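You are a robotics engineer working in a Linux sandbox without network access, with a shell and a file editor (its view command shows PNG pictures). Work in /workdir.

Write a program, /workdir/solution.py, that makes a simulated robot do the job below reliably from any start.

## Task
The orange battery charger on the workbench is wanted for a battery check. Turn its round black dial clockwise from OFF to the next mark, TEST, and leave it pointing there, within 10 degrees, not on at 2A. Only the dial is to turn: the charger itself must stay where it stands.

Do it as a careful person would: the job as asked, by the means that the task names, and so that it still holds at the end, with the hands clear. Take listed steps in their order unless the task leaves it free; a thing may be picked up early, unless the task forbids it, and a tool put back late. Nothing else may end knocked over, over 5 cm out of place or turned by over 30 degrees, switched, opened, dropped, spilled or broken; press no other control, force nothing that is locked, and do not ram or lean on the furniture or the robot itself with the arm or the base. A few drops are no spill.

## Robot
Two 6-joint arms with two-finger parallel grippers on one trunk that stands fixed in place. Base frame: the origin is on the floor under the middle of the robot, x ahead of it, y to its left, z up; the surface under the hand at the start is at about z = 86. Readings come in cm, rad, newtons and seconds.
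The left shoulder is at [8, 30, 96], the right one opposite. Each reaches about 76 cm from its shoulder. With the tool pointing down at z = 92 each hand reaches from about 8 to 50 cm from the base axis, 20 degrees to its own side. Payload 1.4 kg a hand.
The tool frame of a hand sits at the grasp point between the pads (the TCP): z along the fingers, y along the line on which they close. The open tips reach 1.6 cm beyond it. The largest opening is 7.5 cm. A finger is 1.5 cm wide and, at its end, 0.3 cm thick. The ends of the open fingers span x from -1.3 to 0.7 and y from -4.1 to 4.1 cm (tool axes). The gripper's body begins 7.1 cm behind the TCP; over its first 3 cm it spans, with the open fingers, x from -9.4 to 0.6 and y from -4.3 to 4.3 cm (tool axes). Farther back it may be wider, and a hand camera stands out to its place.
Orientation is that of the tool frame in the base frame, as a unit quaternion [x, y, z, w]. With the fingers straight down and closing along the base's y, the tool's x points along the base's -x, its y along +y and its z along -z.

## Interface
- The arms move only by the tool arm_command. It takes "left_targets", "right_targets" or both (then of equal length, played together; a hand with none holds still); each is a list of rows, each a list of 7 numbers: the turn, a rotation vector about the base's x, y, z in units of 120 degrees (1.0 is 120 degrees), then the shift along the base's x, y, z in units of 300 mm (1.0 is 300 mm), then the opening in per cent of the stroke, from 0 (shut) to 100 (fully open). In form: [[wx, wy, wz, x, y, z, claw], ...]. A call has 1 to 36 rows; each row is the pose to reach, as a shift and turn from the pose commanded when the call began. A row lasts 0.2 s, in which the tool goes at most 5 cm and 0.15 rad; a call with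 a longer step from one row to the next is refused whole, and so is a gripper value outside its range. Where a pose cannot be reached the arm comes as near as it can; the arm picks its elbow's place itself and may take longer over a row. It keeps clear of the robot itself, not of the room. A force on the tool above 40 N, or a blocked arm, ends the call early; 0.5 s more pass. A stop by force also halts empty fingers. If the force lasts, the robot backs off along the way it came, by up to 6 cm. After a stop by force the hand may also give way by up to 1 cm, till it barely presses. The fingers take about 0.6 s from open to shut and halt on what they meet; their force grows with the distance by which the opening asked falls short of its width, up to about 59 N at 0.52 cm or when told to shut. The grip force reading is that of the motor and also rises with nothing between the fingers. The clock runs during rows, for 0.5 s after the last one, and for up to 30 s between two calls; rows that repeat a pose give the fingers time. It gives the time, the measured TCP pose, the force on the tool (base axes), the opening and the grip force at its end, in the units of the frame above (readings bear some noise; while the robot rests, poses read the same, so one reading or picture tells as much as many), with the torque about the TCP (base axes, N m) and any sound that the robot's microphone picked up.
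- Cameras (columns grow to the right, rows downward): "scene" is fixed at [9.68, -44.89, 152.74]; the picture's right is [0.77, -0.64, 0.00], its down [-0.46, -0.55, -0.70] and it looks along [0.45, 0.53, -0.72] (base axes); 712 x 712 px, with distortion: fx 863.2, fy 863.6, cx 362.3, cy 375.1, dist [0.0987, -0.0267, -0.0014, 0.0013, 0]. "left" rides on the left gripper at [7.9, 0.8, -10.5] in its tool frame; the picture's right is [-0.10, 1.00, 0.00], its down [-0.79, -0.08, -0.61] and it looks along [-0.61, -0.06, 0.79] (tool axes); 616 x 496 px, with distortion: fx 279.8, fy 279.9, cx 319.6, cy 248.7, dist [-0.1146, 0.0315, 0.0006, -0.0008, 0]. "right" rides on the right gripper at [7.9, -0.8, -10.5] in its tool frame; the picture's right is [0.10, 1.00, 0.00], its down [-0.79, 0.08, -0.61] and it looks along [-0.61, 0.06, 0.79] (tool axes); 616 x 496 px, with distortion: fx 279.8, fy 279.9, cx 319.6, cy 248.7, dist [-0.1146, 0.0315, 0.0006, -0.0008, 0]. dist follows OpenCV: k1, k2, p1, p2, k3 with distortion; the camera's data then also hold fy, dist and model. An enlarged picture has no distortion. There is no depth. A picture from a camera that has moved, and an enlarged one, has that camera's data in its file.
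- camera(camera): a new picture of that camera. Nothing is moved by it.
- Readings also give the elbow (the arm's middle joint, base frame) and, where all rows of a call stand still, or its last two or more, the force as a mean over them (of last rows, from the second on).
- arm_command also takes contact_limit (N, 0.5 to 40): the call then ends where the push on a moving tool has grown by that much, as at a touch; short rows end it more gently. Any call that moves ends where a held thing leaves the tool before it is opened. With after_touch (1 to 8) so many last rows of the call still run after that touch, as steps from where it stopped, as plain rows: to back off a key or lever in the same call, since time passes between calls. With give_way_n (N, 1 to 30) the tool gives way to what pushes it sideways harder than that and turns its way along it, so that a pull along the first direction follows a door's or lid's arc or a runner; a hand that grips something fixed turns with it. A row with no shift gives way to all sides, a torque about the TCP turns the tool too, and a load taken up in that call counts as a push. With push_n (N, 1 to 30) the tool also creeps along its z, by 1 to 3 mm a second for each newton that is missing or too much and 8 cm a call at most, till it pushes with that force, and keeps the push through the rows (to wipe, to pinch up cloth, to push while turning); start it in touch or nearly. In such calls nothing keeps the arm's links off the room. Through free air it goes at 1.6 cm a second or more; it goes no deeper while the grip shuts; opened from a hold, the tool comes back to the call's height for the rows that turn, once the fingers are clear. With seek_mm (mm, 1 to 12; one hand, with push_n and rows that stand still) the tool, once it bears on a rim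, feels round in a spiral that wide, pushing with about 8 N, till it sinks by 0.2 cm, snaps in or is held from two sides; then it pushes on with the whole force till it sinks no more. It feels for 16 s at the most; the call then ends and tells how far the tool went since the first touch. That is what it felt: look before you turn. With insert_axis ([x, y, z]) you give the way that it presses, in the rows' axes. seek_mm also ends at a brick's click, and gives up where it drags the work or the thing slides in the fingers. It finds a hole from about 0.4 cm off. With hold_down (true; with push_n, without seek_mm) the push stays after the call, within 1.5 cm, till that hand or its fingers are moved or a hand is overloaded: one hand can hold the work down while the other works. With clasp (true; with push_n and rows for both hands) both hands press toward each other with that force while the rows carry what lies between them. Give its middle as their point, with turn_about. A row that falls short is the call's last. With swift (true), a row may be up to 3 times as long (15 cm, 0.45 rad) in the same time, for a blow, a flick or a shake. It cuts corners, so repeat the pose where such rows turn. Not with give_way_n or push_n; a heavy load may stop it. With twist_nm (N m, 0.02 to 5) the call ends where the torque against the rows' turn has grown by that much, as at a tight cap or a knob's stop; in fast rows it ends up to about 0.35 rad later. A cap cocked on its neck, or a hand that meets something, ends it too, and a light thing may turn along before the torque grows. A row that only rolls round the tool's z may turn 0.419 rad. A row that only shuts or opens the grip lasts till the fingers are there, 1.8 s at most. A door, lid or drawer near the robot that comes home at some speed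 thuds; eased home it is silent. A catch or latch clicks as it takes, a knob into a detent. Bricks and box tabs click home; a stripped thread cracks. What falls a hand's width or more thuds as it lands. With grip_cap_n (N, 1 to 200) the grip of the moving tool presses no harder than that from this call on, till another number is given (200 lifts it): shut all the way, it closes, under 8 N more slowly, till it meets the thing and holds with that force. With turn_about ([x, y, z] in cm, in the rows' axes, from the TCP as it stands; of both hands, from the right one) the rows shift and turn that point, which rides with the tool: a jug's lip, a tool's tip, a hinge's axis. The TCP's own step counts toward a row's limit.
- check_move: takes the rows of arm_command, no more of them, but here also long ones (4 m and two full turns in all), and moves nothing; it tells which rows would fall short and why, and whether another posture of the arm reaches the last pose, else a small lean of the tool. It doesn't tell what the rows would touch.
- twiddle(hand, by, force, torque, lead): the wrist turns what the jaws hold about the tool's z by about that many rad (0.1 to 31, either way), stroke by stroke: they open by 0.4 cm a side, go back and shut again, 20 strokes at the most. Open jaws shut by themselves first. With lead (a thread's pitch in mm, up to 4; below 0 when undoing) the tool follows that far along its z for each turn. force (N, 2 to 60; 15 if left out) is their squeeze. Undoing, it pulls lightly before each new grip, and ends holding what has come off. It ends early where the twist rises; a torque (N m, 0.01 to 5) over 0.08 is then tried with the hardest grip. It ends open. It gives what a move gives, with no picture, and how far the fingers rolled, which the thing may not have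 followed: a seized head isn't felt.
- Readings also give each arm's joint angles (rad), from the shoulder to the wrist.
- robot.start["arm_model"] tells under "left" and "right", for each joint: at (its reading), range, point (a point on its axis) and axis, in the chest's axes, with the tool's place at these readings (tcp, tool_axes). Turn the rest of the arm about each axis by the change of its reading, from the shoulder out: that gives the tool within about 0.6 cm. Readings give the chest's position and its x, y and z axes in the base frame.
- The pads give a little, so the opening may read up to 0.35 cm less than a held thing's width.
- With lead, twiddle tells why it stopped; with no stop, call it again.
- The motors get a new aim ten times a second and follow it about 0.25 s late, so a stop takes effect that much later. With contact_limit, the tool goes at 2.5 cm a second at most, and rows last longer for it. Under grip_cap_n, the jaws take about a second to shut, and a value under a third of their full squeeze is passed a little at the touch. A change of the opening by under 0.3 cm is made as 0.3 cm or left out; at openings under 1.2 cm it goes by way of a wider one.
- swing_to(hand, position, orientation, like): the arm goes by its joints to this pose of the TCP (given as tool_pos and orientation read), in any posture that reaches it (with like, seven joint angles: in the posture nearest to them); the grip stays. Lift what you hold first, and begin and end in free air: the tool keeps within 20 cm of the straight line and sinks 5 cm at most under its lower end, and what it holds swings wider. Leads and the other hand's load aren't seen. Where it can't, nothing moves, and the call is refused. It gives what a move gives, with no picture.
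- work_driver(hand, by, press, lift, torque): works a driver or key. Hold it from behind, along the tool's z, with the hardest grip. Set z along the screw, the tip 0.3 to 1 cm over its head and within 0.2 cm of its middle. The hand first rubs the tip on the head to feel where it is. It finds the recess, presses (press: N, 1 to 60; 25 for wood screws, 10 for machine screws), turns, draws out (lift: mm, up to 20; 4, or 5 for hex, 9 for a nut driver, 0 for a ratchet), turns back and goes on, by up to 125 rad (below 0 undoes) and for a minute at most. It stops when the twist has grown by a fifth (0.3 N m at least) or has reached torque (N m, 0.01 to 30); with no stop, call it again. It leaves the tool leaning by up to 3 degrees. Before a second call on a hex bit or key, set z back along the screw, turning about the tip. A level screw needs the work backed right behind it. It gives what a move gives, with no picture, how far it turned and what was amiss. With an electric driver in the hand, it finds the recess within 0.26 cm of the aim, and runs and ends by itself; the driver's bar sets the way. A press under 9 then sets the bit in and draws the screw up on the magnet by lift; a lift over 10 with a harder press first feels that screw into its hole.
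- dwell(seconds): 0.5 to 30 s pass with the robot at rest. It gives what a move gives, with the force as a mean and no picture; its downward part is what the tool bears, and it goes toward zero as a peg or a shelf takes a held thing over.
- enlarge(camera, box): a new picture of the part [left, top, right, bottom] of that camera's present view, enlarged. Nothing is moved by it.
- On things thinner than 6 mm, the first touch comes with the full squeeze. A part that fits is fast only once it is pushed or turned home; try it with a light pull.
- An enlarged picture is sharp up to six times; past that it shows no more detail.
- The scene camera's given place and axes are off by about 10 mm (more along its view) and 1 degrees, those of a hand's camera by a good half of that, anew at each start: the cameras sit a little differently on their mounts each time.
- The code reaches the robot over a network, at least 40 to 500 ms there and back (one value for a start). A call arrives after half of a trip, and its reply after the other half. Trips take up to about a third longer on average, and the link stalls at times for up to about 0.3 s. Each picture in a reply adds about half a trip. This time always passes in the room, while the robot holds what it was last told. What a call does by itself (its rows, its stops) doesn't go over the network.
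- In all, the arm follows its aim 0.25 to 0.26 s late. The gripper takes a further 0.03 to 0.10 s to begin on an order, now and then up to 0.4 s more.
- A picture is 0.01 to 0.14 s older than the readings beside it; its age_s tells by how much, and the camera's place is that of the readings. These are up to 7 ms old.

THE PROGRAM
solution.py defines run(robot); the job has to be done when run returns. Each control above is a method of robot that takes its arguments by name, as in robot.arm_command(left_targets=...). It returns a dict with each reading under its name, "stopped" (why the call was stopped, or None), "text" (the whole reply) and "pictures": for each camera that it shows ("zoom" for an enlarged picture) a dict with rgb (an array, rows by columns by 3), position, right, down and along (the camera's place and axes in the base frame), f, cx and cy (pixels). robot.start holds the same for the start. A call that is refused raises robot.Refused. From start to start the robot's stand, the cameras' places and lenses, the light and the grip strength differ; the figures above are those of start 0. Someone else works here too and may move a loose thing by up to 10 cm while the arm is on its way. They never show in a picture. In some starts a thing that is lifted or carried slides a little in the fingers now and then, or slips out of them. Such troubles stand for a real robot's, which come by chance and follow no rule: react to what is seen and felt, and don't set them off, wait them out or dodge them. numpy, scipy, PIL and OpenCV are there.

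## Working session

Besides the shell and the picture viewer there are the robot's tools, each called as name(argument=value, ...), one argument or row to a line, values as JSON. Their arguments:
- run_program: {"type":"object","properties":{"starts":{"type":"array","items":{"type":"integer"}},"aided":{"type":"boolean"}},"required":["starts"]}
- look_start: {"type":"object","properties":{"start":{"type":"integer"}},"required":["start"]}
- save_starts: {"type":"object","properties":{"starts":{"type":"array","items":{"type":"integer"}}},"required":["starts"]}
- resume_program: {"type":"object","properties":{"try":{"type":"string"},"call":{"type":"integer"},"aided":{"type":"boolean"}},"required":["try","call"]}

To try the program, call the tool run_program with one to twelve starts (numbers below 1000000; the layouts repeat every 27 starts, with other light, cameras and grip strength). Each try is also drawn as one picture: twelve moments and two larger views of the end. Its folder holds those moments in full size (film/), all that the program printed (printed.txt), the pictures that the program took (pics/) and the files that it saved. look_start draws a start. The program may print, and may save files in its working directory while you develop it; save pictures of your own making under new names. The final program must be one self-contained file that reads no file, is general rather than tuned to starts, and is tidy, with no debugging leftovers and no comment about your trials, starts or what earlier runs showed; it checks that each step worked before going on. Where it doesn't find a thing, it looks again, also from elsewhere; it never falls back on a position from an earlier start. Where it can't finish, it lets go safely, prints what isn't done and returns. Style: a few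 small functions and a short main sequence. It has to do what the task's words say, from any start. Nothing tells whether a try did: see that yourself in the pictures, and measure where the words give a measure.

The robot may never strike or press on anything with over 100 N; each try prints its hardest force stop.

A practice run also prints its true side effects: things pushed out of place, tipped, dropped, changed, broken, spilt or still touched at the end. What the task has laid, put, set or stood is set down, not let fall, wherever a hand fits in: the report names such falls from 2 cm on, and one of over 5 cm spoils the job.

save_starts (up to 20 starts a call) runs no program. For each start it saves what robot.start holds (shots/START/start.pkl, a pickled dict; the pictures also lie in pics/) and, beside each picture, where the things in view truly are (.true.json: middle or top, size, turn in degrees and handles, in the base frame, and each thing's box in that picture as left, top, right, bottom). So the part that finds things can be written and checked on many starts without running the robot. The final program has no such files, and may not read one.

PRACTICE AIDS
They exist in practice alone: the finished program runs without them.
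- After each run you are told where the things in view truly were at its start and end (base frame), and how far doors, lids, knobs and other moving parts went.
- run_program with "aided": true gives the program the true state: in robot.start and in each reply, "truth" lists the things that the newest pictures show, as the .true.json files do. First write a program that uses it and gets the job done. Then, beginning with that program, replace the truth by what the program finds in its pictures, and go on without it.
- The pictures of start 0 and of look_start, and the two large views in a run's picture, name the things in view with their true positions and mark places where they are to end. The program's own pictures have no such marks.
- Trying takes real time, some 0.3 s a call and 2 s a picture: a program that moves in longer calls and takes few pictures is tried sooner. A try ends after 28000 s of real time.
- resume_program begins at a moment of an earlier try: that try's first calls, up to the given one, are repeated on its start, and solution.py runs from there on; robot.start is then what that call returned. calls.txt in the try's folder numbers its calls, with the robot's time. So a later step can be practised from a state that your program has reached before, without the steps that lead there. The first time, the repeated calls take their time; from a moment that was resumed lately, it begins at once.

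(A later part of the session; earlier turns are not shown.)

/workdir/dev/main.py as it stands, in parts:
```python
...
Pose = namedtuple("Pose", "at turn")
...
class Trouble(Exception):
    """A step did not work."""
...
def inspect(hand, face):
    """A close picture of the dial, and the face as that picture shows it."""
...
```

run_program(
  starts=[216,219,222,225,217,220,223,218,230,240,251,262],
)

```text
start 216: the program ran to its end; ended at 42 s after 27 calls; force stops 0; side effects: none; picture: runs/013_start216/film.png
truly, at the start (base frame, cm): charger dial middle [72.3, -5.1, 92.9], turned to -60.0 degrees (shut -60.0, open 60.0); black charger clamp middle [54.0, 23.6, 86.9], turned -90.0 degrees; red charger clamp middle [56.0, -18.4, 86.9], turned -90.0 degrees; black charger lead middle [65.2, 22.1, 86.4]; right workbench drawer middle [61.1, -40.5, 73.5], slid to 0.0 (shut 0.0, open 56.5); yellow bolt tub middle [67.0, -43.0, 88.8], turned -90.0 degrees; middle workbench drawer middle [61.1, 10.0, 73.5], slid to 0.0 (shut 0.0, open 56.5); bench vice jaw middle [35.5, -65.0, 93.0], slid to 0.0 (shut 0.0, open 8.0); red charger lead middle [68.8, -9.4, 86.4]; bench vice screw bar middle [28.0, -65.0, 90.6], turned to 0.0 degrees (shut 0.0, open 200.0); brass hose union middle [76.0, 19.1, 87.2], turned -90.0 degrees; fuse tester key middle [70.8, 53.0, 89.0], slid to -0.0 (shut 0.0, open 0.2); fuse tester middle [74.0, 53.0, 87.9], turned -90.0 degrees; car battery middle [80.0, -43.0, 97.0], turned -90.0 degrees
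truly, at the end (base frame, cm): charger dial middle [72.3, -5.1, 92.9], turned to -19.8 degrees (shut -60.0, open 60.0); black charger clamp middle [54.0, 23.6, 86.9], turned -90.0 degrees; red charger clamp middle [56.0, -18.4, 86.9], turned -90.0 degrees; right workbench drawer middle [61.1, -40.5, 73.5], slid to 0.0 (shut 0.0, open 56.5); black charger lead middle [65.2, 22.1, 86.4]; yellow bolt tub middle [67.0, -43.0, 88.8], turned -90.0 degrees; brake fluid test pen middle [68.5, 23.4, 87.0], turned -90.0 degrees; bench vice jaw middle [35.5, -65.0, 93.0], slid to 0.0 (shut 0.0, open 8.0); red charger lead middle [68.8, -9.4, 86.4]; bench vice screw bar middle [28.0, -65.0, 90.6], turned to 0.0 degrees (shut 0.0, open 200.0); middle workbench drawer middle [61.1, 10.0, 73.5], slid to 0.0 (shut 0.0, open 56.5); brass hose union middle [76.0, 19.1, 87.2], turned -90.0 degrees; fuse tester key middle [70.8, 53.0, 89.0], slid to -0.0 (shut 0.0, open 0.2); car battery middle [80.0, -43.0, 97.0], turned -90.0 degrees; fuse tester middle [74.0, 53.0, 87.9], turned -90.0 degrees
truly, parts that move: charger dial turns from -60 (shut) to 60 (open) degrees: -60 at the start, -60 to -19.8 on the way, -19.8 at the end; right workbench drawer slides from 0 (shut) to 565 (open) mm: 0 at the start, 0 to 0 on the way, 0 at the end; middle workbench drawer slides from 0 (shut) to 565 (open) mm: 0 at the start, 0 to 0 on the way, 0 at the end; bench vice jaw slides from 0 (shut) to 80 (open) mm: 0 at the start, 0 to 0 on the way, 0 at the end; bench vice screw bar turns from 0 (shut) to 200 (open) degrees: 0 at the start, 0 to 0 on the way, 0 at the end; fuse tester key slides from 0 (shut) to 2 (open) mm: -0 at the start, -0 to -0 on the way, -0 at the end; test pen key slides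 from 0 (shut) to 2 (open) mm: -0 at the start, -0 to -0 on the way, -0 at the end
The pointer is +0.2 degrees from TEST.

start 219: the program ran to its end; ended at 52 s after 27 calls; force stops 0; side effects: none; picture: runs/013_start219/film.png
truly, at the start (base frame, cm): charger dial middle [72.3, -5.1, 92.9], turned to -60.0 degrees (shut -60.0, open 60.0); black charger clamp middle [54.0, 23.6, 86.9], turned -90.0 degrees; red charger clamp middle [56.0, -18.4, 86.9], turned -90.0 degrees; black charger lead middle [65.2, 22.1, 86.4]; right workbench drawer middle [61.1, -40.5, 73.5], slid to 0.0 (shut 0.0, open 56.5); test pen key middle [68.5, 29.5, 88.0], slid to -0.0 (shut 0.0, open 0.2); brake fluid test pen middle [68.5, 23.4, 87.0], turned -90.0 degrees; yellow bolt tub middle [67.0, -43.0, 88.8], turned -90.0 degrees; bench vice jaw middle [35.5, -65.0, 93.0], slid to 0.0 (shut 0.0, open 8.0); red charger lead middle [68.8, -9.4, 86.4]; relay tester middle [74.0, 41.0, 87.9], turned -90.0 degrees; bench vice screw bar middle [28.0, -65.0, 90.6], turned to 0.0 degrees (shut 0.0, open 200.0); brass hose union middle [76.0, 19.1, 87.2], turned -90.0 degrees; fuse tester key middle [70.8, 53.0, 89.0], slid to -0.0 (shut 0.0, open 0.2); breather valve middle [80.0, 27.1, 87.2], turned -90.0 degrees; fuse tester middle [74.0, 53.0, 87.9], turned -90.0 degrees
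truly, at the end (base frame, cm): charger dial middle [72.2, -5.1, 92.9], turned to -19.8 degrees (shut -60.0, open 60.0); black charger clamp middle [54.0, 23.6, 86.9], turned -90.0 degrees; red charger clamp middle [56.0, -18.4, 86.9], turned -90.0 degrees; right workbench drawer middle [61.1, -40.5, 73.5], slid to 0.0 (shut 0.0, open 56.5); black charger lead middle [65.2, 22.1, 86.4]; yellow bolt tub middle [67.0, -43.0, 88.8], turned -90.0 degrees; test pen key middle [68.5, 29.5, 88.0], slid to -0.0 (shut 0.0, open 0.2); brake fluid test pen middle [68.5, 23.4, 87.0], turned -90.0 degrees; bench vice jaw middle [35.5, -65.0, 93.0], slid to 0.0 (shut 0.0, open 8.0); red charger lead middle [68.8, -9.4, 86.4]; bench vice screw bar middle [28.0, -65.0, 90.6], turned to 0.0 degrees (shut 0.0, open 200.0); relay tester middle [74.0, 41.0, 87.9], turned -90.0 degrees; brass hose union middle [76.0, 19.1, 87.2], turned -90.0 degrees; fuse tester key middle [70.8, 53.0, 89.0], slid to -0.0 (shut 0.0, open 0.2); breather valve middle [80.0, 27.1, 87.2], turned -90.0 degrees; car battery middle [80.0, -43.0, 97.0], turned -90.0 degrees
truly, parts that move: charger dial turns from -60 (shut) to 60 (open) degrees: -60 at the start, -60 to -19.8 on the way, -19.8 at the end; right workbench drawer slides from 0 (shut) to 565 (open) mm: 0 at the start, 0 to 0 on the way, 0 at the end; test pen key slides from 0 (shut) to 2 (open) mm: -0 at the start, -0 to -0 on the way, -0 at the end; bench vice jaw slides from 0 (shut) to 80 (open) mm: 0 at the start, 0 to 0 on the way, 0 at the end; bench vice screw bar turns from 0 (shut) to 200 (open) degrees: 0 at the start, 0 to 0 on the way, 0 at the end; fuse tester key slides from 0 (shut) to 2 (open) mm: -0 at the start, -0 to -0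 on the way, -0 at the end; middle workbench drawer slides from 0 (shut) to 565 (open) mm: 0 at the start, 0 to 0 on the way, 0 at the end; relay tester key slides from 0 (shut) to 2 (open) mm: -0 at the start, -0 to -0 on the way, -0 at the end
The pointer is +0.3 degrees from TEST.

start 222: the program ran to its end; ended at 59 s after 46 calls; force stops 0; side effects: none; picture: runs/013_start222/film.png
truly, at the start (base frame, cm): charger dial middle [72.3, -5.1, 92.9], turned to -60.0 degrees (shut -60.0, open 60.0); black charger clamp middle [54.0, 23.6, 86.9], turned -90.0 degrees; red charger clamp middle [56.0, -18.4, 86.9], turned -90.0 degrees; black charger lead middle [65.2, 22.1, 86.4]; right workbench drawer middle [61.1, -40.5, 73.5], slid to 0.0 (shut 0.0, open 56.5); test pen key middle [68.5, 29.5, 88.0], slid to -0.0 (shut 0.0, open 0.2); brake fluid test pen middle [68.5, 23.4, 87.0], turned -90.0 degrees; yellow bolt tub middle [67.0, -43.0, 88.8], turned -90.0 degrees; relay tester key middle [70.8, 41.0, 89.0], slid to -0.0 (shut 0.0, open 0.2); middle workbench drawer middle [61.1, 10.0, 73.5], slid to 0.0 (shut 0.0, open 56.5); red charger lead middle [68.8, -9.4, 86.4]; relay tester middle [74.0, 41.0, 87.9], turned -90.0 degrees; brass hose union middle [76.0, 19.1, 87.2], turned -90.0 degrees; fuse tester key middle [70.8, 53.0, 89.0], slid to -0.0 (shut 0.0, open 0.2); left workbench drawer middle [61.1, 60.5, 73.5], slid to 0.0 (shut 0.0, open 56.5); breather valve middle [80.0, 27.1, 87.2], turned -90.0 degrees
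truly, at the end (base frame, cm): charger dial middle [72.3, -5.1, 92.9], turned to -19.8 degrees (shut -60.0, open 60.0); black charger clamp middle [54.0, 23.6, 86.9], turned -90.0 degrees; red charger clamp middle [56.0, -18.4, 86.9], turned -90.0 degrees; black charger lead middle [65.2, 22.1, 86.4]; test pen key middle [68.5, 29.5, 88.0], slid to -0.0 (shut 0.0, open 0.2); brake fluid test pen middle [68.5, 23.4, 87.0], turned -90.0 degrees; relay tester key middle [70.8, 41.0, 89.0], slid to -0.0 (shut 0.0, open 0.2); red charger lead middle [68.8, -9.4, 86.4]; relay tester middle [74.0, 41.0, 87.9], turned -90.0 degrees; middle workbench drawer middle [61.1, 10.0, 73.5], slid to 0.0 (shut 0.0, open 56.5); brass hose union middle [76.0, 19.1, 87.2], turned -90.0 degrees; fuse tester key middle [70.8, 53.0, 89.0], slid to -0.0 (shut 0.0, open 0.2); car battery middle [80.0, -43.0, 97.0], turned -90.0 degrees; breather valve middle [80.0, 27.1, 87.2], turned -90.0 degrees; fuse tester middle [74.0, 53.0, 87.9], turned -90.0 degrees
truly, parts that move: charger dial turns from -60 (shut) to 60 (open) degrees: -60 at the start, -60 to -19.8 on the way, -19.8 at the end; right workbench drawer slides from 0 (shut) to 565 (open) mm: 0 at the start, 0 to 0 on the way, 0 at the end; test pen key slides from 0 (shut) to 2 (open) mm: -0 at the start, -0 to -0 on the way, -0 at the end; relay tester key slides from 0 (shut) to 2 (open) mm: -0 at the start, -0 to -0 on the way, -0 at the end; middle workbench drawer slides from 0 (shut) to 565 (open) mm: 0 at the start, 0 to 0 on the way, 0 at the end; fuse tester key slides from 0 (shut) to 2 (open) mm: -0 at the start, -0 to -0 on the way, -0 at the end; left workbench drawer slides from 0 (shut) to 565 (open) mm: 0 at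 the start, 0 to 0 on the way, 0 at the end; bath start key slides from 0 (shut) to 2 (open) mm: -0 at the start, -0 to -0 on the way, -0 at the end
With the left hand, the dial is out of reach.
The pointer is +0.1 degrees from TEST.

start 225: the program ran to its end; ended at 41 s after 27 calls; force stops 0; side effects: none; picture: runs/013_start225/film.png
truly, at the start (base frame, cm): charger dial middle [72.3, -5.1, 92.9], turned to -60.0 degrees (shut -60.0, open 60.0); black charger clamp middle [54.0, 23.6, 86.9], turned -90.0 degrees; red charger clamp middle [56.0, -18.4, 86.9], turned -90.0 degrees; black charger lead middle [65.2, 22.1, 86.4]; right workbench drawer middle [61.1, -40.5, 73.5], slid to 0.0 (shut 0.0, open 56.5); test pen key middle [68.5, 29.5, 88.0], slid to -0.0 (shut 0.0, open 0.2); brake fluid test pen middle [68.5, 23.4, 87.0], turned -90.0 degrees; yellow bolt tub middle [67.0, -43.0, 88.8], turned -90.0 degrees; relay tester key middle [70.8, 41.0, 89.0], slid to -0.0 (shut 0.0, open 0.2); red charger lead middle [68.8, -9.4, 86.4]; relay tester middle [74.0, 41.0, 87.9], turned -90.0 degrees; brass hose union middle [76.0, 19.1, 87.2], turned -90.0 degrees; fuse tester key middle [70.8, 53.0, 89.0], slid to -0.0 (shut 0.0, open 0.2); left workbench drawer middle [61.1, 60.5, 73.5], slid to 0.0 (shut 0.0, open 56.5); breather valve middle [80.0, 27.1, 87.2], turned -90.0 degrees; fuse tester middle [74.0, 53.0, 87.9], turned -90.0 degrees
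truly, at the end (base frame, cm): charger dial middle [72.2, -5.1, 92.9], turned to -19.6 degrees (shut -60.0, open 60.0); black charger clamp middle [54.0, 23.6, 86.9], turned -90.0 degrees; red charger clamp middle [56.0, -18.4, 86.9], turned -90.0 degrees; right workbench drawer middle [61.1, -40.5, 73.5], slid to 0.0 (shut 0.0, open 56.5); black charger lead middle [65.2, 22.1, 86.4]; yellow bolt tub middle [67.0, -43.0, 88.8], turned -90.0 degrees; test pen key middle [68.5, 29.5, 88.0], slid to -0.0 (shut 0.0, open 0.2); brake fluid test pen middle [68.5, 23.4, 87.0], turned -90.0 degrees; relay tester key middle [70.8, 41.0, 89.0], slid to -0.0 (shut 0.0, open 0.2); red charger lead middle [68.8, -9.4, 86.4]; relay tester middle [74.0, 41.0, 87.9], turned -90.0 degrees; brass hose union middle [76.0, 19.1, 87.2], turned -90.0 degrees; fuse tester key middle [70.8, 53.0, 89.0], slid to -0.0 (shut 0.0, open 0.2); breather valve middle [80.0, 27.1, 87.2], turned -90.0 degrees; car battery middle [80.0, -43.0, 97.0], turned -90.0 degrees; fuse tester middle [74.0, 53.0, 87.9], turned -90.0 degrees
truly, parts that move: charger dial turns from -60 (shut) to 60 (open) degrees: -60 at the start, -60 to -19.6 on the way, -19.6 at the end; right workbench drawer slides from 0 (shut) to 565 (open) mm: 0 at the start, 0 to 0 on the way, 0 at the end; test pen key slides from 0 (shut) to 2 (open) mm: -0 at the start, -0 to -0 on the way, -0 at the end; relay tester key slides from 0 (shut) to 2 (open) mm: -0 at the start, -0 to -0 on the way, -0 at the end; fuse tester key slides from 0 (shut) to 2 (open) mm: -0 at the start, -0 to -0 on the way, -0 at the end; left workbench drawer slides from 0 (shut) to 565 (open) mm: 0 at the start, 0 to 0 on the way, 0 at the end; middle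 workbench drawer slides from 0 (shut) to 565 (open) mm: 0 at the start, 0 to 0 on the way, 0 at the end; bath start key slides from 0 (shut) to 2 (open) mm: -0 at the start, -0 to -0 on the way, -0 at the end
The pointer is +0.5 degrees from TEST.

start 217: the program ran to its end; ended at 41 s after 26 calls; force stops 0; side effects: none; picture: runs/013_start217/film.png
truly, at the start (base frame, cm): charger dial middle [67.3, 4.9, 92.9], turned to -60.0 degrees (shut -60.0, open 60.0); black charger clamp middle [49.0, 33.6, 86.9], turned -90.0 degrees; black charger lead middle [60.2, 32.1, 86.4]; yellow bolt tub middle [62.0, -33.0, 88.8], turned -90.0 degrees; brake fluid test pen middle [63.5, 33.4, 87.0], turned -90.0 degrees; red charger clamp middle [51.0, -8.4, 86.9], turned -90.0 degrees; brass hose union middle [71.0, 29.1, 87.2], turned -90.0 degrees; relay tester key middle [65.8, 51.0, 89.0], slid to -0.0 (shut 0.0, open 0.2); relay tester middle [69.0, 51.0, 87.9], turned -90.0 degrees; car battery middle [75.0, -33.0, 97.0], turned -90.0 degrees; red charger lead middle [63.8, 0.6, 86.4]; steel bolt dish middle [69.0, -55.0, 87.7], turned -90.0 degrees; blue wing bolt middle [70.1, -54.5, 87.1], turned -90.0 degrees; blue wing bolt middle [72.3, -54.9, 87.1], turned -90.0 degrees; battery charger middle [75.9, 10.0, 95.2], turned -90.0 degrees; fuse tester key middle [65.8, 63.0, 89.0], slid to -0.0 (shut 0.0, open 0.2)
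truly, at the end (base frame, cm): charger dial middle [67.3, 4.9, 92.9], turned to -20.2 degrees (shut -60.0, open 60.0); black charger clamp middle [49.0, 33.6, 86.9], turned -90.0 degrees; yellow bolt tub middle [62.0, -33.0, 88.8], turned -90.0 degrees; black charger lead middle [60.2, 32.1, 86.4]; red charger clamp middle [51.0, -8.4, 86.9], turned -90.0 degrees; brake fluid test pen middle [63.5, 33.4, 87.0], turned -90.0 degrees; brass hose union middle [71.0, 29.1, 87.2], turned -90.0 degrees; relay tester key middle [65.8, 51.0, 89.0], slid to -0.0 (shut 0.0, open 0.2); car battery middle [75.0, -33.0, 97.0], turned -90.0 degrees; relay tester middle [69.0, 51.0, 87.9], turned -90.0 degrees; steel bolt dish middle [69.0, -55.0, 87.7], turned -90.0 degrees; blue wing bolt middle [70.1, -54.5, 87.1], turned -90.0 degrees; red charger lead middle [63.8, 0.6, 86.4]; blue wing bolt middle [72.3, -54.9, 87.1], turned -90.0 degrees; battery charger middle [75.9, 10.0, 95.2], turned -90.0 degrees; fuse tester key middle [65.8, 63.0, 89.0], slid to -0.0 (shut 0.0, open 0.2)
truly, parts that move: charger dial turns from -60 (shut) to 60 (open) degrees: -60 at the start, -60 to -20.2 on the way, -20.2 at the end; relay tester key slides from 0 (shut) to 2 (open) mm: -0 at the start, -0 to -0 on the way, -0 at the end; fuse tester key slides from 0 (shut) to 2 (open) mm: -0 at the start, -0 to -0 on the way, -0 at the end; test pen key slides from 0 (shut) to 2 (open) mm: -0 at the start, -0 to -0 on the way, -0 at the end; bath start key slides from 0 (shut) to 2 (open) mm: -0 at the start, -0 to -0 on the way, -0 at the end
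The pointer is -0.3 degrees from TEST.

start 220: the program ran to its end; ended at 55 s after 30 calls; force stops 0; side effects: none; picture: runs/013_start220/film.png
truly, at the start (base frame, cm): charger dial middle [67.3, 4.9, 92.9], turned to -60.0 degrees (shut -60.0, open 60.0); black charger clamp middle [49.0, 33.6, 86.9], turned -90.0 degrees; black charger lead middle [60.2, 32.1, 86.4]; yellow bolt tub middle [62.0, -33.0, 88.8], turned -90.0 degrees; brake fluid test pen middle [63.5, 33.4, 87.0], turned -90.0 degrees; red charger clamp middle [51.0, -8.4, 86.9], turned -90.0 degrees; bench vice jaw middle [30.5, -55.0, 93.0], slid to 0.0 (shut 0.0, open 8.0); bench vice screw bar middle [23.0, -55.0, 90.6], turned to 0.0 degrees (shut 0.0, open 200.0); relay tester key middle [65.8, 51.0, 89.0], slid to -0.0 (shut 0.0, open 0.2); blue wing bolt middle [65.7, -54.4, 87.1], turned -90.0 degrees; car battery middle [75.0, -33.0, 97.0], turned -90.0 degrees; relay tester middle [69.0, 51.0, 87.9], turned -90.0 degrees; blue wing bolt middle [67.9, -54.8, 87.1], turned -90.0 degrees; red charger lead middle [63.8, 0.6, 86.4]; steel bolt dish middle [69.0, -55.0, 87.7], turned -90.0 degrees; blue wing bolt middle [70.1, -54.5, 87.1], turned -90.0 degrees
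truly, at the end (base frame, cm): charger dial middle [67.3, 4.9, 92.9], turned to -19.7 degrees (shut -60.0, open 60.0); black charger clamp middle [49.0, 33.6, 86.9], turned -90.0 degrees; yellow bolt tub middle [62.0, -33.0, 88.8], turned -90.0 degrees; black charger lead middle [60.2, 32.1, 86.4]; red charger clamp middle [51.0, -8.4, 86.9], turned -90.0 degrees; bench vice jaw middle [30.5, -55.0, 93.0], slid to 0.0 (shut 0.0, open 8.0); brake fluid test pen middle [63.5, 33.4, 87.0], turned -90.0 degrees; bench vice screw bar middle [23.0, -55.0, 90.6], turned to 0.0 degrees (shut 0.0, open 200.0); blue wing bolt middle [65.7, -54.4, 87.1], turned -90.0 degrees; relay tester key middle [65.8, 51.0, 89.0], slid to -0.0 (shut 0.0, open 0.2); car battery middle [75.0, -33.0, 97.0], turned -90.0 degrees; blue wing bolt middle [67.9, -54.8, 87.1], turned -90.0 degrees; steel bolt dish middle [69.0, -55.0, 87.7], turned -90.0 degrees; blue wing bolt middle [70.1, -54.5, 87.1], turned -90.0 degrees; relay tester middle [69.0, 51.0, 87.9], turned -90.0 degrees; red charger lead middle [63.8, 0.6, 86.4]
truly, parts that move: charger dial turns from -60 (shut) to 60 (open) degrees: -60 at the start, -60 to -19.7 on the way, -19.7 at the end; bench vice jaw slides from 0 (shut) to 80 (open) mm: 0 at the start, 0 to 0 on the way, 0 at the end; bench vice screw bar turns from 0 (shut) to 200 (open) degrees: 0 at the start, 0 to 0 on the way, 0 at the end; relay tester key slides from 0 (shut) to 2 (open) mm: -0 at the start, -0 to -0 on the way, -0 at the end; bath start key slides from 0 (shut) to 2 (open) mm: -0 at the start, -0 to -0 on the way, -0 at the end
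The pointer is +0.6 degrees from TEST.

start 223: the program ran to its end; ended at 46 s after 28 calls; force stops 0; side effects: none; picture: runs/013_start223/film.png
truly, at the start (base frame, cm): charger dial middle [67.3, 4.9, 92.9], turned to -60.0 degrees (shut -60.0, open 60.0); black charger clamp middle [49.0, 33.6, 86.9], turned -90.0 degrees; black charger lead middle [60.2, 32.1, 86.4]; yellow bolt tub middle [62.0, -33.0, 88.8], turned -90.0 degrees; brake fluid test pen middle [63.5, 33.4, 87.0], turned -90.0 degrees; middle workbench drawer middle [56.1, 20.0, 73.5], slid to 0.0 (shut 0.0, open 56.5); red charger clamp middle [51.0, -8.4, 86.9], turned -90.0 degrees; test pen key middle [63.5, 39.5, 88.0], slid to -0.0 (shut 0.0, open 0.2); brass hose union middle [71.0, 29.1, 87.2], turned -90.0 degrees; relay tester key middle [65.8, 51.0, 89.0], slid to -0.0 (shut 0.0, open 0.2); breather valve middle [75.0, 37.1, 87.2], turned -90.0 degrees; relay tester middle [69.0, 51.0, 87.9], turned -90.0 degrees; car battery middle [75.0, -33.0, 97.0], turned -90.0 degrees; blue wing bolt middle [67.9, -54.8, 87.1], turned -90.0 degrees; red charger lead middle [63.8, 0.6, 86.4]; steel bolt dish middle [69.0, -55.0, 87.7], turned -90.0 degrees
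truly, at the end (base frame, cm): charger dial middle [67.3, 4.9, 92.9], turned to -19.9 degrees (shut -60.0, open 60.0); black charger clamp middle [49.0, 33.6, 86.9], turned -90.0 degrees; yellow bolt tub middle [62.0, -33.0, 88.8], turned -90.0 degrees; black charger lead middle [60.2, 32.1, 86.4]; red charger clamp middle [51.0, -8.4, 86.9], turned -90.0 degrees; brake fluid test pen middle [63.5, 33.4, 87.0], turned -90.0 degrees; test pen key middle [63.5, 39.5, 88.0], slid to -0.0 (shut 0.0, open 0.2); middle workbench drawer middle [56.1, 20.0, 73.5], slid to 0.0 (shut 0.0, open 56.5); brass hose union middle [71.0, 29.1, 87.2], turned -90.0 degrees; relay tester key middle [65.8, 51.0, 89.0], slid to -0.0 (shut 0.0, open 0.2); car battery middle [75.0, -33.0, 97.0], turned -90.0 degrees; blue wing bolt middle [67.9, -54.8, 87.1], turned -90.0 degrees; breather valve middle [75.0, 37.1, 87.2], turned -90.0 degrees; steel bolt dish middle [69.0, -55.0, 87.7], turned -90.0 degrees; relay tester middle [69.0, 51.0, 87.9], turned -90.0 degrees; blue wing bolt middle [70.1, -54.5, 87.1], turned -90.0 degrees
truly, parts that move: charger dial turns from -60 (shut) to 60 (open) degrees: -60 at the start, -60 to -19.9 on the way, -19.9 at the end; middle workbench drawer slides from 0 (shut) to 565 (open) mm: 0 at the start, 0 to 0 on the way, 0 at the end; test pen key slides from 0 (shut) to 2 (open) mm: -0 at the start, -0 to -0 on the way, -0 at the end; relay tester key slides from 0 (shut) to 2 (open) mm: -0 at the start, -0 to -0 on the way, -0 at the end; bath start key slides from 0 (shut) to 2 (open) mm: -0 at the start, -0 to -0 on the way, -0 at the end
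The pointer is +0.3 degrees from TEST.

start 218: the program ran to its end; ended at 44 s after 28 calls; force stops 0; side effects: none; picture: runs/013_start218/film.png
truly, at the start (base frame, cm): charger dial middle [67.3, -0.1, 92.9], turned to -60.0 degrees (shut -60.0, open 60.0); black charger clamp middle [49.0, 28.6, 86.9], turned -90.0 degrees; red charger clamp middle [51.0, -13.4, 86.9], turned -90.0 degrees; black charger lead middle [60.2, 27.1, 86.4]; yellow bolt tub middle [62.0, -38.0, 88.8], turned -90.0 degrees; brake fluid test pen middle [63.5, 28.4, 87.0], turned -90.0 degrees; test pen key middle [63.5, 34.5, 88.0], slid to -0.0 (shut 0.0, open 0.2); relay tester key middle [65.8, 46.0, 89.0], slid to -0.0 (shut 0.0, open 0.2); brass hose union middle [71.0, 24.1, 87.2], turned -90.0 degrees; relay tester middle [69.0, 46.0, 87.9], turned -90.0 degrees; red charger lead middle [63.8, -4.4, 86.4]; breather valve middle [75.0, 32.1, 87.2], turned -90.0 degrees; car battery middle [75.0, -38.0, 97.0], turned -90.0 degrees; fuse tester key middle [65.8, 58.0, 89.0], slid to -0.0 (shut 0.0, open 0.2); fuse tester middle [69.0, 58.0, 87.9], turned -90.0 degrees; steel bolt dish middle [69.0, -60.0, 87.7], turned -90.0 degrees
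truly, at the end (base frame, cm): charger dial middle [67.3, -0.1, 92.9], turned to -19.7 degrees (shut -60.0, open 60.0); black charger clamp middle [49.0, 28.6, 86.9], turned -90.0 degrees; red charger clamp middle [51.0, -13.4, 86.9], turned -90.0 degrees; yellow bolt tub middle [62.0, -38.0, 88.8], turned -90.0 degrees; black charger lead middle [60.2, 27.1, 86.4]; test pen key middle [63.5, 34.5, 88.0], slid to -0.0 (shut 0.0, open 0.2); brake fluid test pen middle [63.5, 28.4, 87.0], turned -90.0 degrees; relay tester key middle [65.8, 46.0, 89.0], slid to -0.0 (shut 0.0, open 0.2); brass hose union middle [71.0, 24.1, 87.2], turned -90.0 degrees; red charger lead middle [63.8, -4.4, 86.4]; relay tester middle [69.0, 46.0, 87.9], turned -90.0 degrees; car battery middle [75.0, -38.0, 97.0], turned -90.0 degrees; breather valve middle [75.0, 32.1, 87.2], turned -90.0 degrees; fuse tester key middle [65.8, 58.0, 89.0], slid to -0.0 (shut 0.0, open 0.2); steel bolt dish middle [69.0, -60.0, 87.7], turned -90.0 degrees; blue wing bolt middle [70.1, -59.5, 87.1], turned -90.0 degrees
truly, parts that move: charger dial turns from -60 (shut) to 60 (open) degrees: -60 at the start, -60 to -19.7 on the way, -19.7 at the end; test pen key slides from 0 (shut) to 2 (open) mm: -0 at the start, -0 to -0 on the way, -0 at the end; relay tester key slides from 0 (shut) to 2 (open) mm: -0 at the start, -0 to -0 on the way, -0 at the end; fuse tester key slides from 0 (shut) to 2 (open) mm: -0 at the start, -0 to -0 on the way, -0 at the end; bath start key slides from 0 (shut) to 2 (open) mm: -0 at the start, -0 to -0 on the way, -0 at the end; bath lid turns from 0 (shut) to 100 (open) degrees: -0 at the start, -0 to -0 on the way, -0 at the end
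The pointer is +0.3 degrees from TEST.

start 230: the program ran to its end; ended at 44 s after 28 calls; force stops 0; side effects: none; picture: runs/013_start230/film.png
truly, at the start (base frame, cm): charger dial middle [67.3, -0.1, 92.9], turned to -60.0 degrees (shut -60.0, open 60.0); black charger clamp middle [49.0, 28.6, 86.9], turned -90.0 degrees; black charger lead middle [60.2, 27.1, 86.4]; red charger clamp middle [51.0, -13.4, 86.9], turned -90.0 degrees; yellow bolt tub middle [62.0, -38.0, 88.8], turned -90.0 degrees; brake fluid test pen middle [63.5, 28.4, 87.0], turned -90.0 degrees; test pen key middle [63.5, 34.5, 88.0], slid to -0.0 (shut 0.0, open 0.2); relay tester key middle [65.8, 46.0, 89.0], slid to -0.0 (shut 0.0, open 0.2); bench vice jaw middle [30.5, -60.0, 93.0], slid to 0.0 (shut 0.0, open 8.0); brass hose union middle [71.0, 24.1, 87.2], turned -90.0 degrees; relay tester middle [69.0, 46.0, 87.9], turned -90.0 degrees; bench vice screw bar middle [23.0, -60.0, 90.6], turned to 0.0 degrees (shut 0.0, open 200.0); red charger lead middle [63.8, -4.4, 86.4]; car battery middle [75.0, -38.0, 97.0], turned -90.0 degrees; fuse tester key middle [65.8, 58.0, 89.0], slid to -0.0 (shut 0.0, open 0.2); blue wing bolt middle [67.9, -59.8, 87.1], turned -90.0 degrees
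truly, at the end (base frame, cm): charger dial middle [67.3, -0.1, 92.9], turned to -19.8 degrees (shut -60.0, open 60.0); black charger clamp middle [49.0, 28.6, 86.9], turned -90.0 degrees; red charger clamp middle [51.0, -13.4, 86.9], turned -90.0 degrees; yellow bolt tub middle [62.0, -38.0, 88.8], turned -90.0 degrees; black charger lead middle [60.2, 27.1, 86.4]; test pen key middle [63.5, 34.5, 88.0], slid to -0.0 (shut 0.0, open 0.2); brake fluid test pen middle [63.5, 28.4, 87.0], turned -90.0 degrees; bench vice jaw middle [30.5, -60.0, 93.0], slid to 0.0 (shut 0.0, open 8.0); relay tester key middle [65.8, 46.0, 89.0], slid to -0.0 (shut 0.0, open 0.2); bench vice screw bar middle [23.0, -60.0, 90.6], turned to 0.0 degrees (shut 0.0, open 200.0); brass hose union middle [71.0, 24.1, 87.2], turned -90.0 degrees; red charger lead middle [63.8, -4.4, 86.4]; relay tester middle [69.0, 46.0, 87.9], turned -90.0 degrees; car battery middle [75.0, -38.0, 97.0], turned -90.0 degrees; fuse tester key middle [65.8, 58.0, 89.0], slid to -0.0 (shut 0.0, open 0.2); blue wing bolt middle [67.9, -59.8, 87.1], turned -90.0 degrees
truly, parts that move: charger dial turns from -60 (shut) to 60 (open) degrees: -60 at the start, -60 to -19.8 on the way, -19.8 at the end; test pen key slides from 0 (shut) to 2 (open) mm: -0 at the start, -0 to -0 on the way, -0 at the end; relay tester key slides from 0 (shut) to 2 (open) mm: -0 at the start, -0 to -0 on the way, -0 at the end; bench vice jaw slides from 0 (shut) to 80 (open) mm: 0 at the start, 0 to 0 on the way, 0 at the end; bench vice screw bar turns from 0 (shut) to 200 (open) degrees: 0 at the start, 0 to 0 on the way, 0 at the end; fuse tester key slides from 0 (shut) to 2 (open) mm: -0 at the start, -0 to -0 on the way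, -0 at the end; bath start key slides from 0 (shut) to 2 (open) mm: -0 at the start, -0 to -0 on the way, -0 at the end
The pointer is +0.2 degrees from TEST.

start 240: the program ran to its end; ended at 52 s after 30 calls; force stops 0; side effects: none; picture: runs/013_start240/film.png
truly, at the start (base frame, cm): charger dial middle [67.3, -0.1, 92.9], turned to -60.0 degrees (shut -60.0, open 60.0); black charger clamp middle [49.0, 28.6, 86.9], turned -90.0 degrees; red charger clamp middle [51.0, -13.4, 86.9], turned -90.0 degrees; black charger lead middle [60.2, 27.1, 86.4]; yellow bolt tub middle [62.0, -38.0, 88.8], turned -90.0 degrees; relay tester key middle [65.8, 46.0, 89.0], slid to -0.0 (shut 0.0, open 0.2); bench vice jaw middle [30.5, -60.0, 93.0], slid to 0.0 (shut 0.0, open 8.0); brass hose union middle [71.0, 24.1, 87.2], turned -90.0 degrees; relay tester middle [69.0, 46.0, 87.9], turned -90.0 degrees; bench vice screw bar middle [23.0, -60.0, 90.6], turned to 0.0 degrees (shut 0.0, open 200.0); red charger lead middle [63.8, -4.4, 86.4]; car battery middle [75.0, -38.0, 97.0], turned -90.0 degrees; fuse tester key middle [65.8, 58.0, 89.0], slid to -0.0 (shut 0.0, open 0.2); blue wing bolt middle [65.7, -59.4, 87.1], turned -90.0 degrees; fuse tester middle [69.0, 58.0, 87.9], turned -90.0 degrees; blue wing bolt middle [67.9, -59.8, 87.1], turned -90.0 degrees
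truly, at the end (base frame, cm): charger dial middle [67.3, -0.1, 92.9], turned to -20.0 degrees (shut -60.0, open 60.0); black charger clamp middle [49.0, 28.6, 86.9], turned -90.0 degrees; red charger clamp middle [51.0, -13.4, 86.9], turned -90.0 degrees; yellow bolt tub middle [62.0, -38.0, 88.8], turned -90.0 degrees; black charger lead middle [60.2, 27.1, 86.4]; bench vice jaw middle [30.5, -60.0, 93.0], slid to 0.0 (shut 0.0, open 8.0); relay tester key middle [65.8, 46.0, 89.0], slid to -0.0 (shut 0.0, open 0.2); brass hose union middle [71.0, 24.1, 87.2], turned -90.0 degrees; bench vice screw bar middle [23.0, -60.0, 90.6], turned to 0.0 degrees (shut 0.0, open 200.0); red charger lead middle [63.8, -4.4, 86.4]; relay tester middle [69.0, 46.0, 87.9], turned -90.0 degrees; car battery middle [75.0, -38.0, 97.0], turned -90.0 degrees; blue wing bolt middle [65.7, -59.4, 87.1], turned -90.0 degrees; fuse tester key middle [65.8, 58.0, 89.0], slid to -0.0 (shut 0.0, open 0.2); blue wing bolt middle [67.9, -59.8, 87.1], turned -90.0 degrees; steel bolt dish middle [69.0, -60.0, 87.7], turned -90.0 degrees
truly, parts that move: charger dial turns from -60 (shut) to 60 (open) degrees: -60 at the start, -60 to -20 on the way, -20 at the end; relay tester key slides from 0 (shut) to 2 (open) mm: -0 at the start, -0 to -0 on the way, -0 at the end; bench vice jaw slides from 0 (shut) to 80 (open) mm: 0 at the start, 0 to 0 on the way, 0 at the end; bench vice screw bar turns from 0 (shut) to 200 (open) degrees: 0 at the start, 0 to 0 on the way, 0 at the end; fuse tester key slides from 0 (shut) to 2 (open) mm: -0 at the start, -0 to -0 on the way, -0 at the end; test pen key slides from 0 (shut) to 2 (open) mm: -0 at the start, -0 to -0 on the way, -0 at the end;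 bath start key slides from 0 (shut) to 2 (open) mm: -0 at the start, -0 to -0 on the way, -0 at the end
The pointer is -0.2 degrees from TEST.

start 251: the program ran to its end; ended at 44 s after 28 calls; force stops 0; side effects: none; picture: runs/013_start251/film.png
truly, at the start (base frame, cm): charger dial middle [67.3, -0.1, 92.9], turned to -60.0 degrees (shut -60.0, open 60.0); black charger clamp middle [49.0, 28.6, 86.9], turned -90.0 degrees; red charger clamp middle [51.0, -13.4, 86.9], turned -90.0 degrees; black charger lead middle [60.2, 27.1, 86.4]; yellow bolt tub middle [62.0, -38.0, 88.8], turned -90.0 degrees; brake fluid test pen middle [63.5, 28.4, 87.0], turned -90.0 degrees; test pen key middle [63.5, 34.5, 88.0], slid to -0.0 (shut 0.0, open 0.2); middle workbench drawer middle [56.1, 15.0, 73.5], slid to 0.0 (shut 0.0, open 56.5); relay tester key middle [65.8, 46.0, 89.0], slid to -0.0 (shut 0.0, open 0.2); brass hose union middle [71.0, 24.1, 87.2], turned -90.0 degrees; relay tester middle [69.0, 46.0, 87.9], turned -90.0 degrees; red charger lead middle [63.8, -4.4, 86.4]; breather valve middle [75.0, 32.1, 87.2], turned -90.0 degrees; car battery middle [75.0, -38.0, 97.0], turned -90.0 degrees; fuse tester key middle [65.8, 58.0, 89.0], slid to -0.0 (shut 0.0, open 0.2); fuse tester middle [69.0, 58.0, 87.9], turned -90.0 degrees
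truly, at the end (base frame, cm): charger dial middle [67.3, -0.1, 92.9], turned to -19.7 degrees (shut -60.0, open 60.0); black charger clamp middle [49.0, 28.6, 86.9], turned -90.0 degrees; red charger clamp middle [51.0, -13.4, 86.9], turned -90.0 degrees; yellow bolt tub middle [62.0, -38.0, 88.8], turned -90.0 degrees; black charger lead middle [60.2, 27.1, 86.4]; test pen key middle [63.5, 34.5, 88.0], slid to -0.0 (shut 0.0, open 0.2); brake fluid test pen middle [63.5, 28.4, 87.0], turned -90.0 degrees; relay tester key middle [65.8, 46.0, 89.0], slid to -0.0 (shut 0.0, open 0.2); middle workbench drawer middle [56.1, 15.0, 73.5], slid to 0.0 (shut 0.0, open 56.5); brass hose union middle [71.0, 24.1, 87.2], turned -90.0 degrees; red charger lead middle [63.8, -4.4, 86.4]; relay tester middle [69.0, 46.0, 87.9], turned -90.0 degrees; car battery middle [75.0, -38.0, 97.0], turned -90.0 degrees; breather valve middle [75.0, 32.1, 87.2], turned -90.0 degrees; fuse tester key middle [65.8, 58.0, 89.0], slid to -0.0 (shut 0.0, open 0.2); steel bolt dish middle [69.0, -60.0, 87.7], turned -90.0 degrees
truly, parts that move: charger dial turns from -60 (shut) to 60 (open) degrees: -60 at the start, -60 to -19.7 on the way, -19.7 at the end; test pen key slides from 0 (shut) to 2 (open) mm: -0 at the start, -0 to -0 on the way, -0 at the end; middle workbench drawer slides from 0 (shut) to 565 (open) mm: 0 at the start, 0 to 0 on the way, 0 at the end; relay tester key slides from 0 (shut) to 2 (open) mm: -0 at the start, -0 to -0 on the way, -0 at the end; fuse tester key slides from 0 (shut) to 2 (open) mm: -0 at the start, -0 to -0 on the way, -0 at the end; bath start key slides from 0 (shut) to 2 (open) mm: -0 at the start, -0 to -0 on the way, -0 at the end; bath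 lid turns from 0 (shut) to 100 (open) degrees: -0 at the start, -0 to -0 on the way, -0 at the end
The pointer is -0.2 degrees from TEST.

start 262: the program ran to its end; ended at 43 s after 26 calls; force stops 0; side effects: none; picture: runs/013_start262/film.png
truly, at the start (base frame, cm): charger dial middle [67.3, -0.1, 92.9], turned to -60.0 degrees (shut -60.0, open 60.0); black charger clamp middle [49.0, 28.6, 86.9], turned -90.0 degrees; red charger clamp middle [51.0, -13.4, 86.9], turned -90.0 degrees; black charger lead middle [60.2, 27.1, 86.4]; brake fluid test pen middle [63.5, 28.4, 87.0], turned -90.0 degrees; yellow bolt tub middle [62.0, -38.0, 88.8], turned -90.0 degrees; test pen key middle [63.5, 34.5, 88.0], slid to -0.0 (shut 0.0, open 0.2); relay tester key middle [65.8, 46.0, 89.0], slid to -0.0 (shut 0.0, open 0.2); brass hose union middle [71.0, 24.1, 87.2], turned -90.0 degrees; relay tester middle [69.0, 46.0, 87.9], turned -90.0 degrees; red charger lead middle [63.8, -4.4, 86.4]; breather valve middle [75.0, 32.1, 87.2], turned -90.0 degrees; car battery middle [75.0, -38.0, 97.0], turned -90.0 degrees; fuse tester key middle [65.8, 58.0, 89.0], slid to -0.0 (shut 0.0, open 0.2); fuse tester middle [69.0, 58.0, 87.9], turned -90.0 degrees; steel bolt dish middle [69.0, -60.0, 87.7], turned -90.0 degrees
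truly, at the end (base frame, cm): charger dial middle [67.2, -0.1, 92.9], turned to -20.1 degrees (shut -60.0, open 60.0); black charger clamp middle [49.0, 28.6, 86.9], turned -90.0 degrees; red charger clamp middle [51.0, -13.4, 86.9], turned -90.0 degrees; yellow bolt tub middle [62.0, -38.0, 88.8], turned -90.0 degrees; black charger lead middle [60.2, 27.1, 86.4]; test pen key middle [63.5, 34.5, 88.0], slid to -0.0 (shut 0.0, open 0.2); brake fluid test pen middle [63.5, 28.4, 87.0], turned -90.0 degrees; relay tester key middle [65.8, 46.0, 89.0], slid to -0.0 (shut 0.0, open 0.2); brass hose union middle [71.0, 24.1, 87.2], turned -90.0 degrees; red charger lead middle [63.8, -4.4, 86.4]; relay tester middle [69.0, 46.0, 87.9], turned -90.0 degrees; car battery middle [75.0, -38.0, 97.0], turned -90.0 degrees; breather valve middle [75.0, 32.1, 87.2], turned -90.0 degrees; fuse tester key middle [65.8, 58.0, 89.0], slid to -0.0 (shut 0.0, open 0.2); steel bolt dish middle [69.0, -60.0, 87.7], turned -90.0 degrees; blue wing bolt middle [70.1, -59.5, 87.1], turned -90.0 degrees
truly, parts that move: charger dial turns from -60 (shut) to 60 (open) degrees: -60 at the start, -60 to -20.1 on the way, -20.1 at the end; test pen key slides from 0 (shut) to 2 (open) mm: -0 at the start, -0 to -0 on the way, -0 at the end; relay tester key slides from 0 (shut) to 2 (open) mm: -0 at the start, -0 to -0 on the way, -0 at the end; fuse tester key slides from 0 (shut) to 2 (open) mm: -0 at the start, -0 to -0 on the way, -0 at the end; bath start key slides from 0 (shut) to 2 (open) mm: -0 at the start, -0 to -0 on the way, -0 at the end; bath lid turns from 0 (shut) to 100 (open) degrees: -0 at the start, -0 to -0 on the way, -0 at the end
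The pointer is +0.0 degrees from TEST.
```

View /workdir/runs/013_start222/film.png

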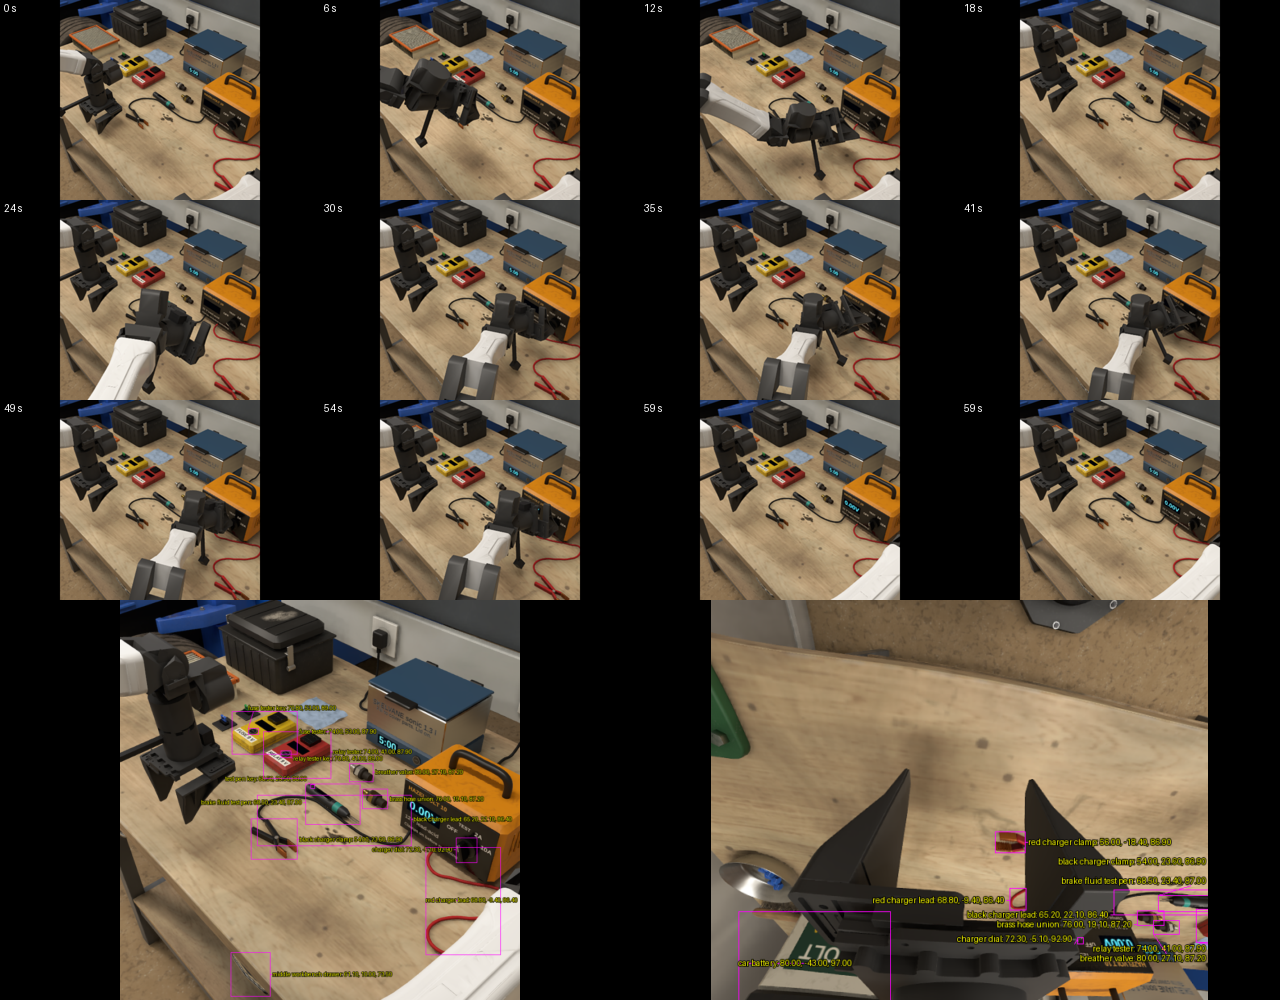

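View /workdir/runs/013_start262/film.png

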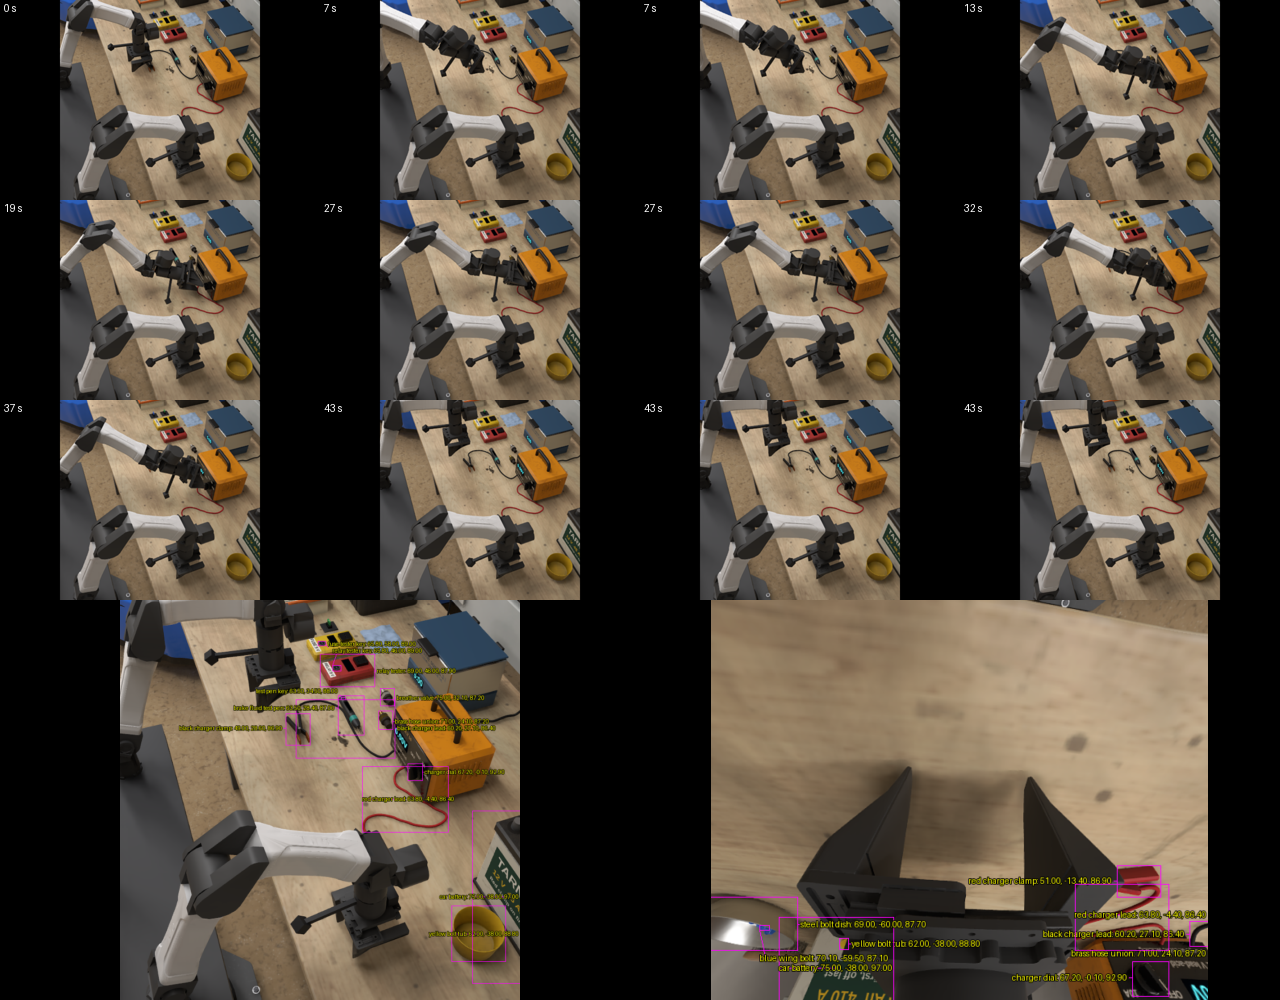

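```bash
cd /workdir && cat > dev/faults.py <<'EOF'


_line_up, _grip_and_turn, _seen = line_up, grip_and_turn, set()


def line_up(hand, face, angle, tilt):
    face = _line_up(hand, face, angle, tilt)
    if "a" not in _seen:
        _seen.add("a")
        inspect(hand, Pose(face.at + [4, 9, 0], face.turn))
        print("stale guess was recovered by the fit")
        raise Trouble("INJECTED after line_up")
    return face


def grip_and_turn(hand, face, drift):
    _grip_and_turn(hand, face, drift)
    if "b" not in _seen:
        _seen.add("b")
        raise Trouble("INJECTED after the turn")
EOF
cat dev/main.py dev/faults.py > solution.py
```

```text
(no output)
```

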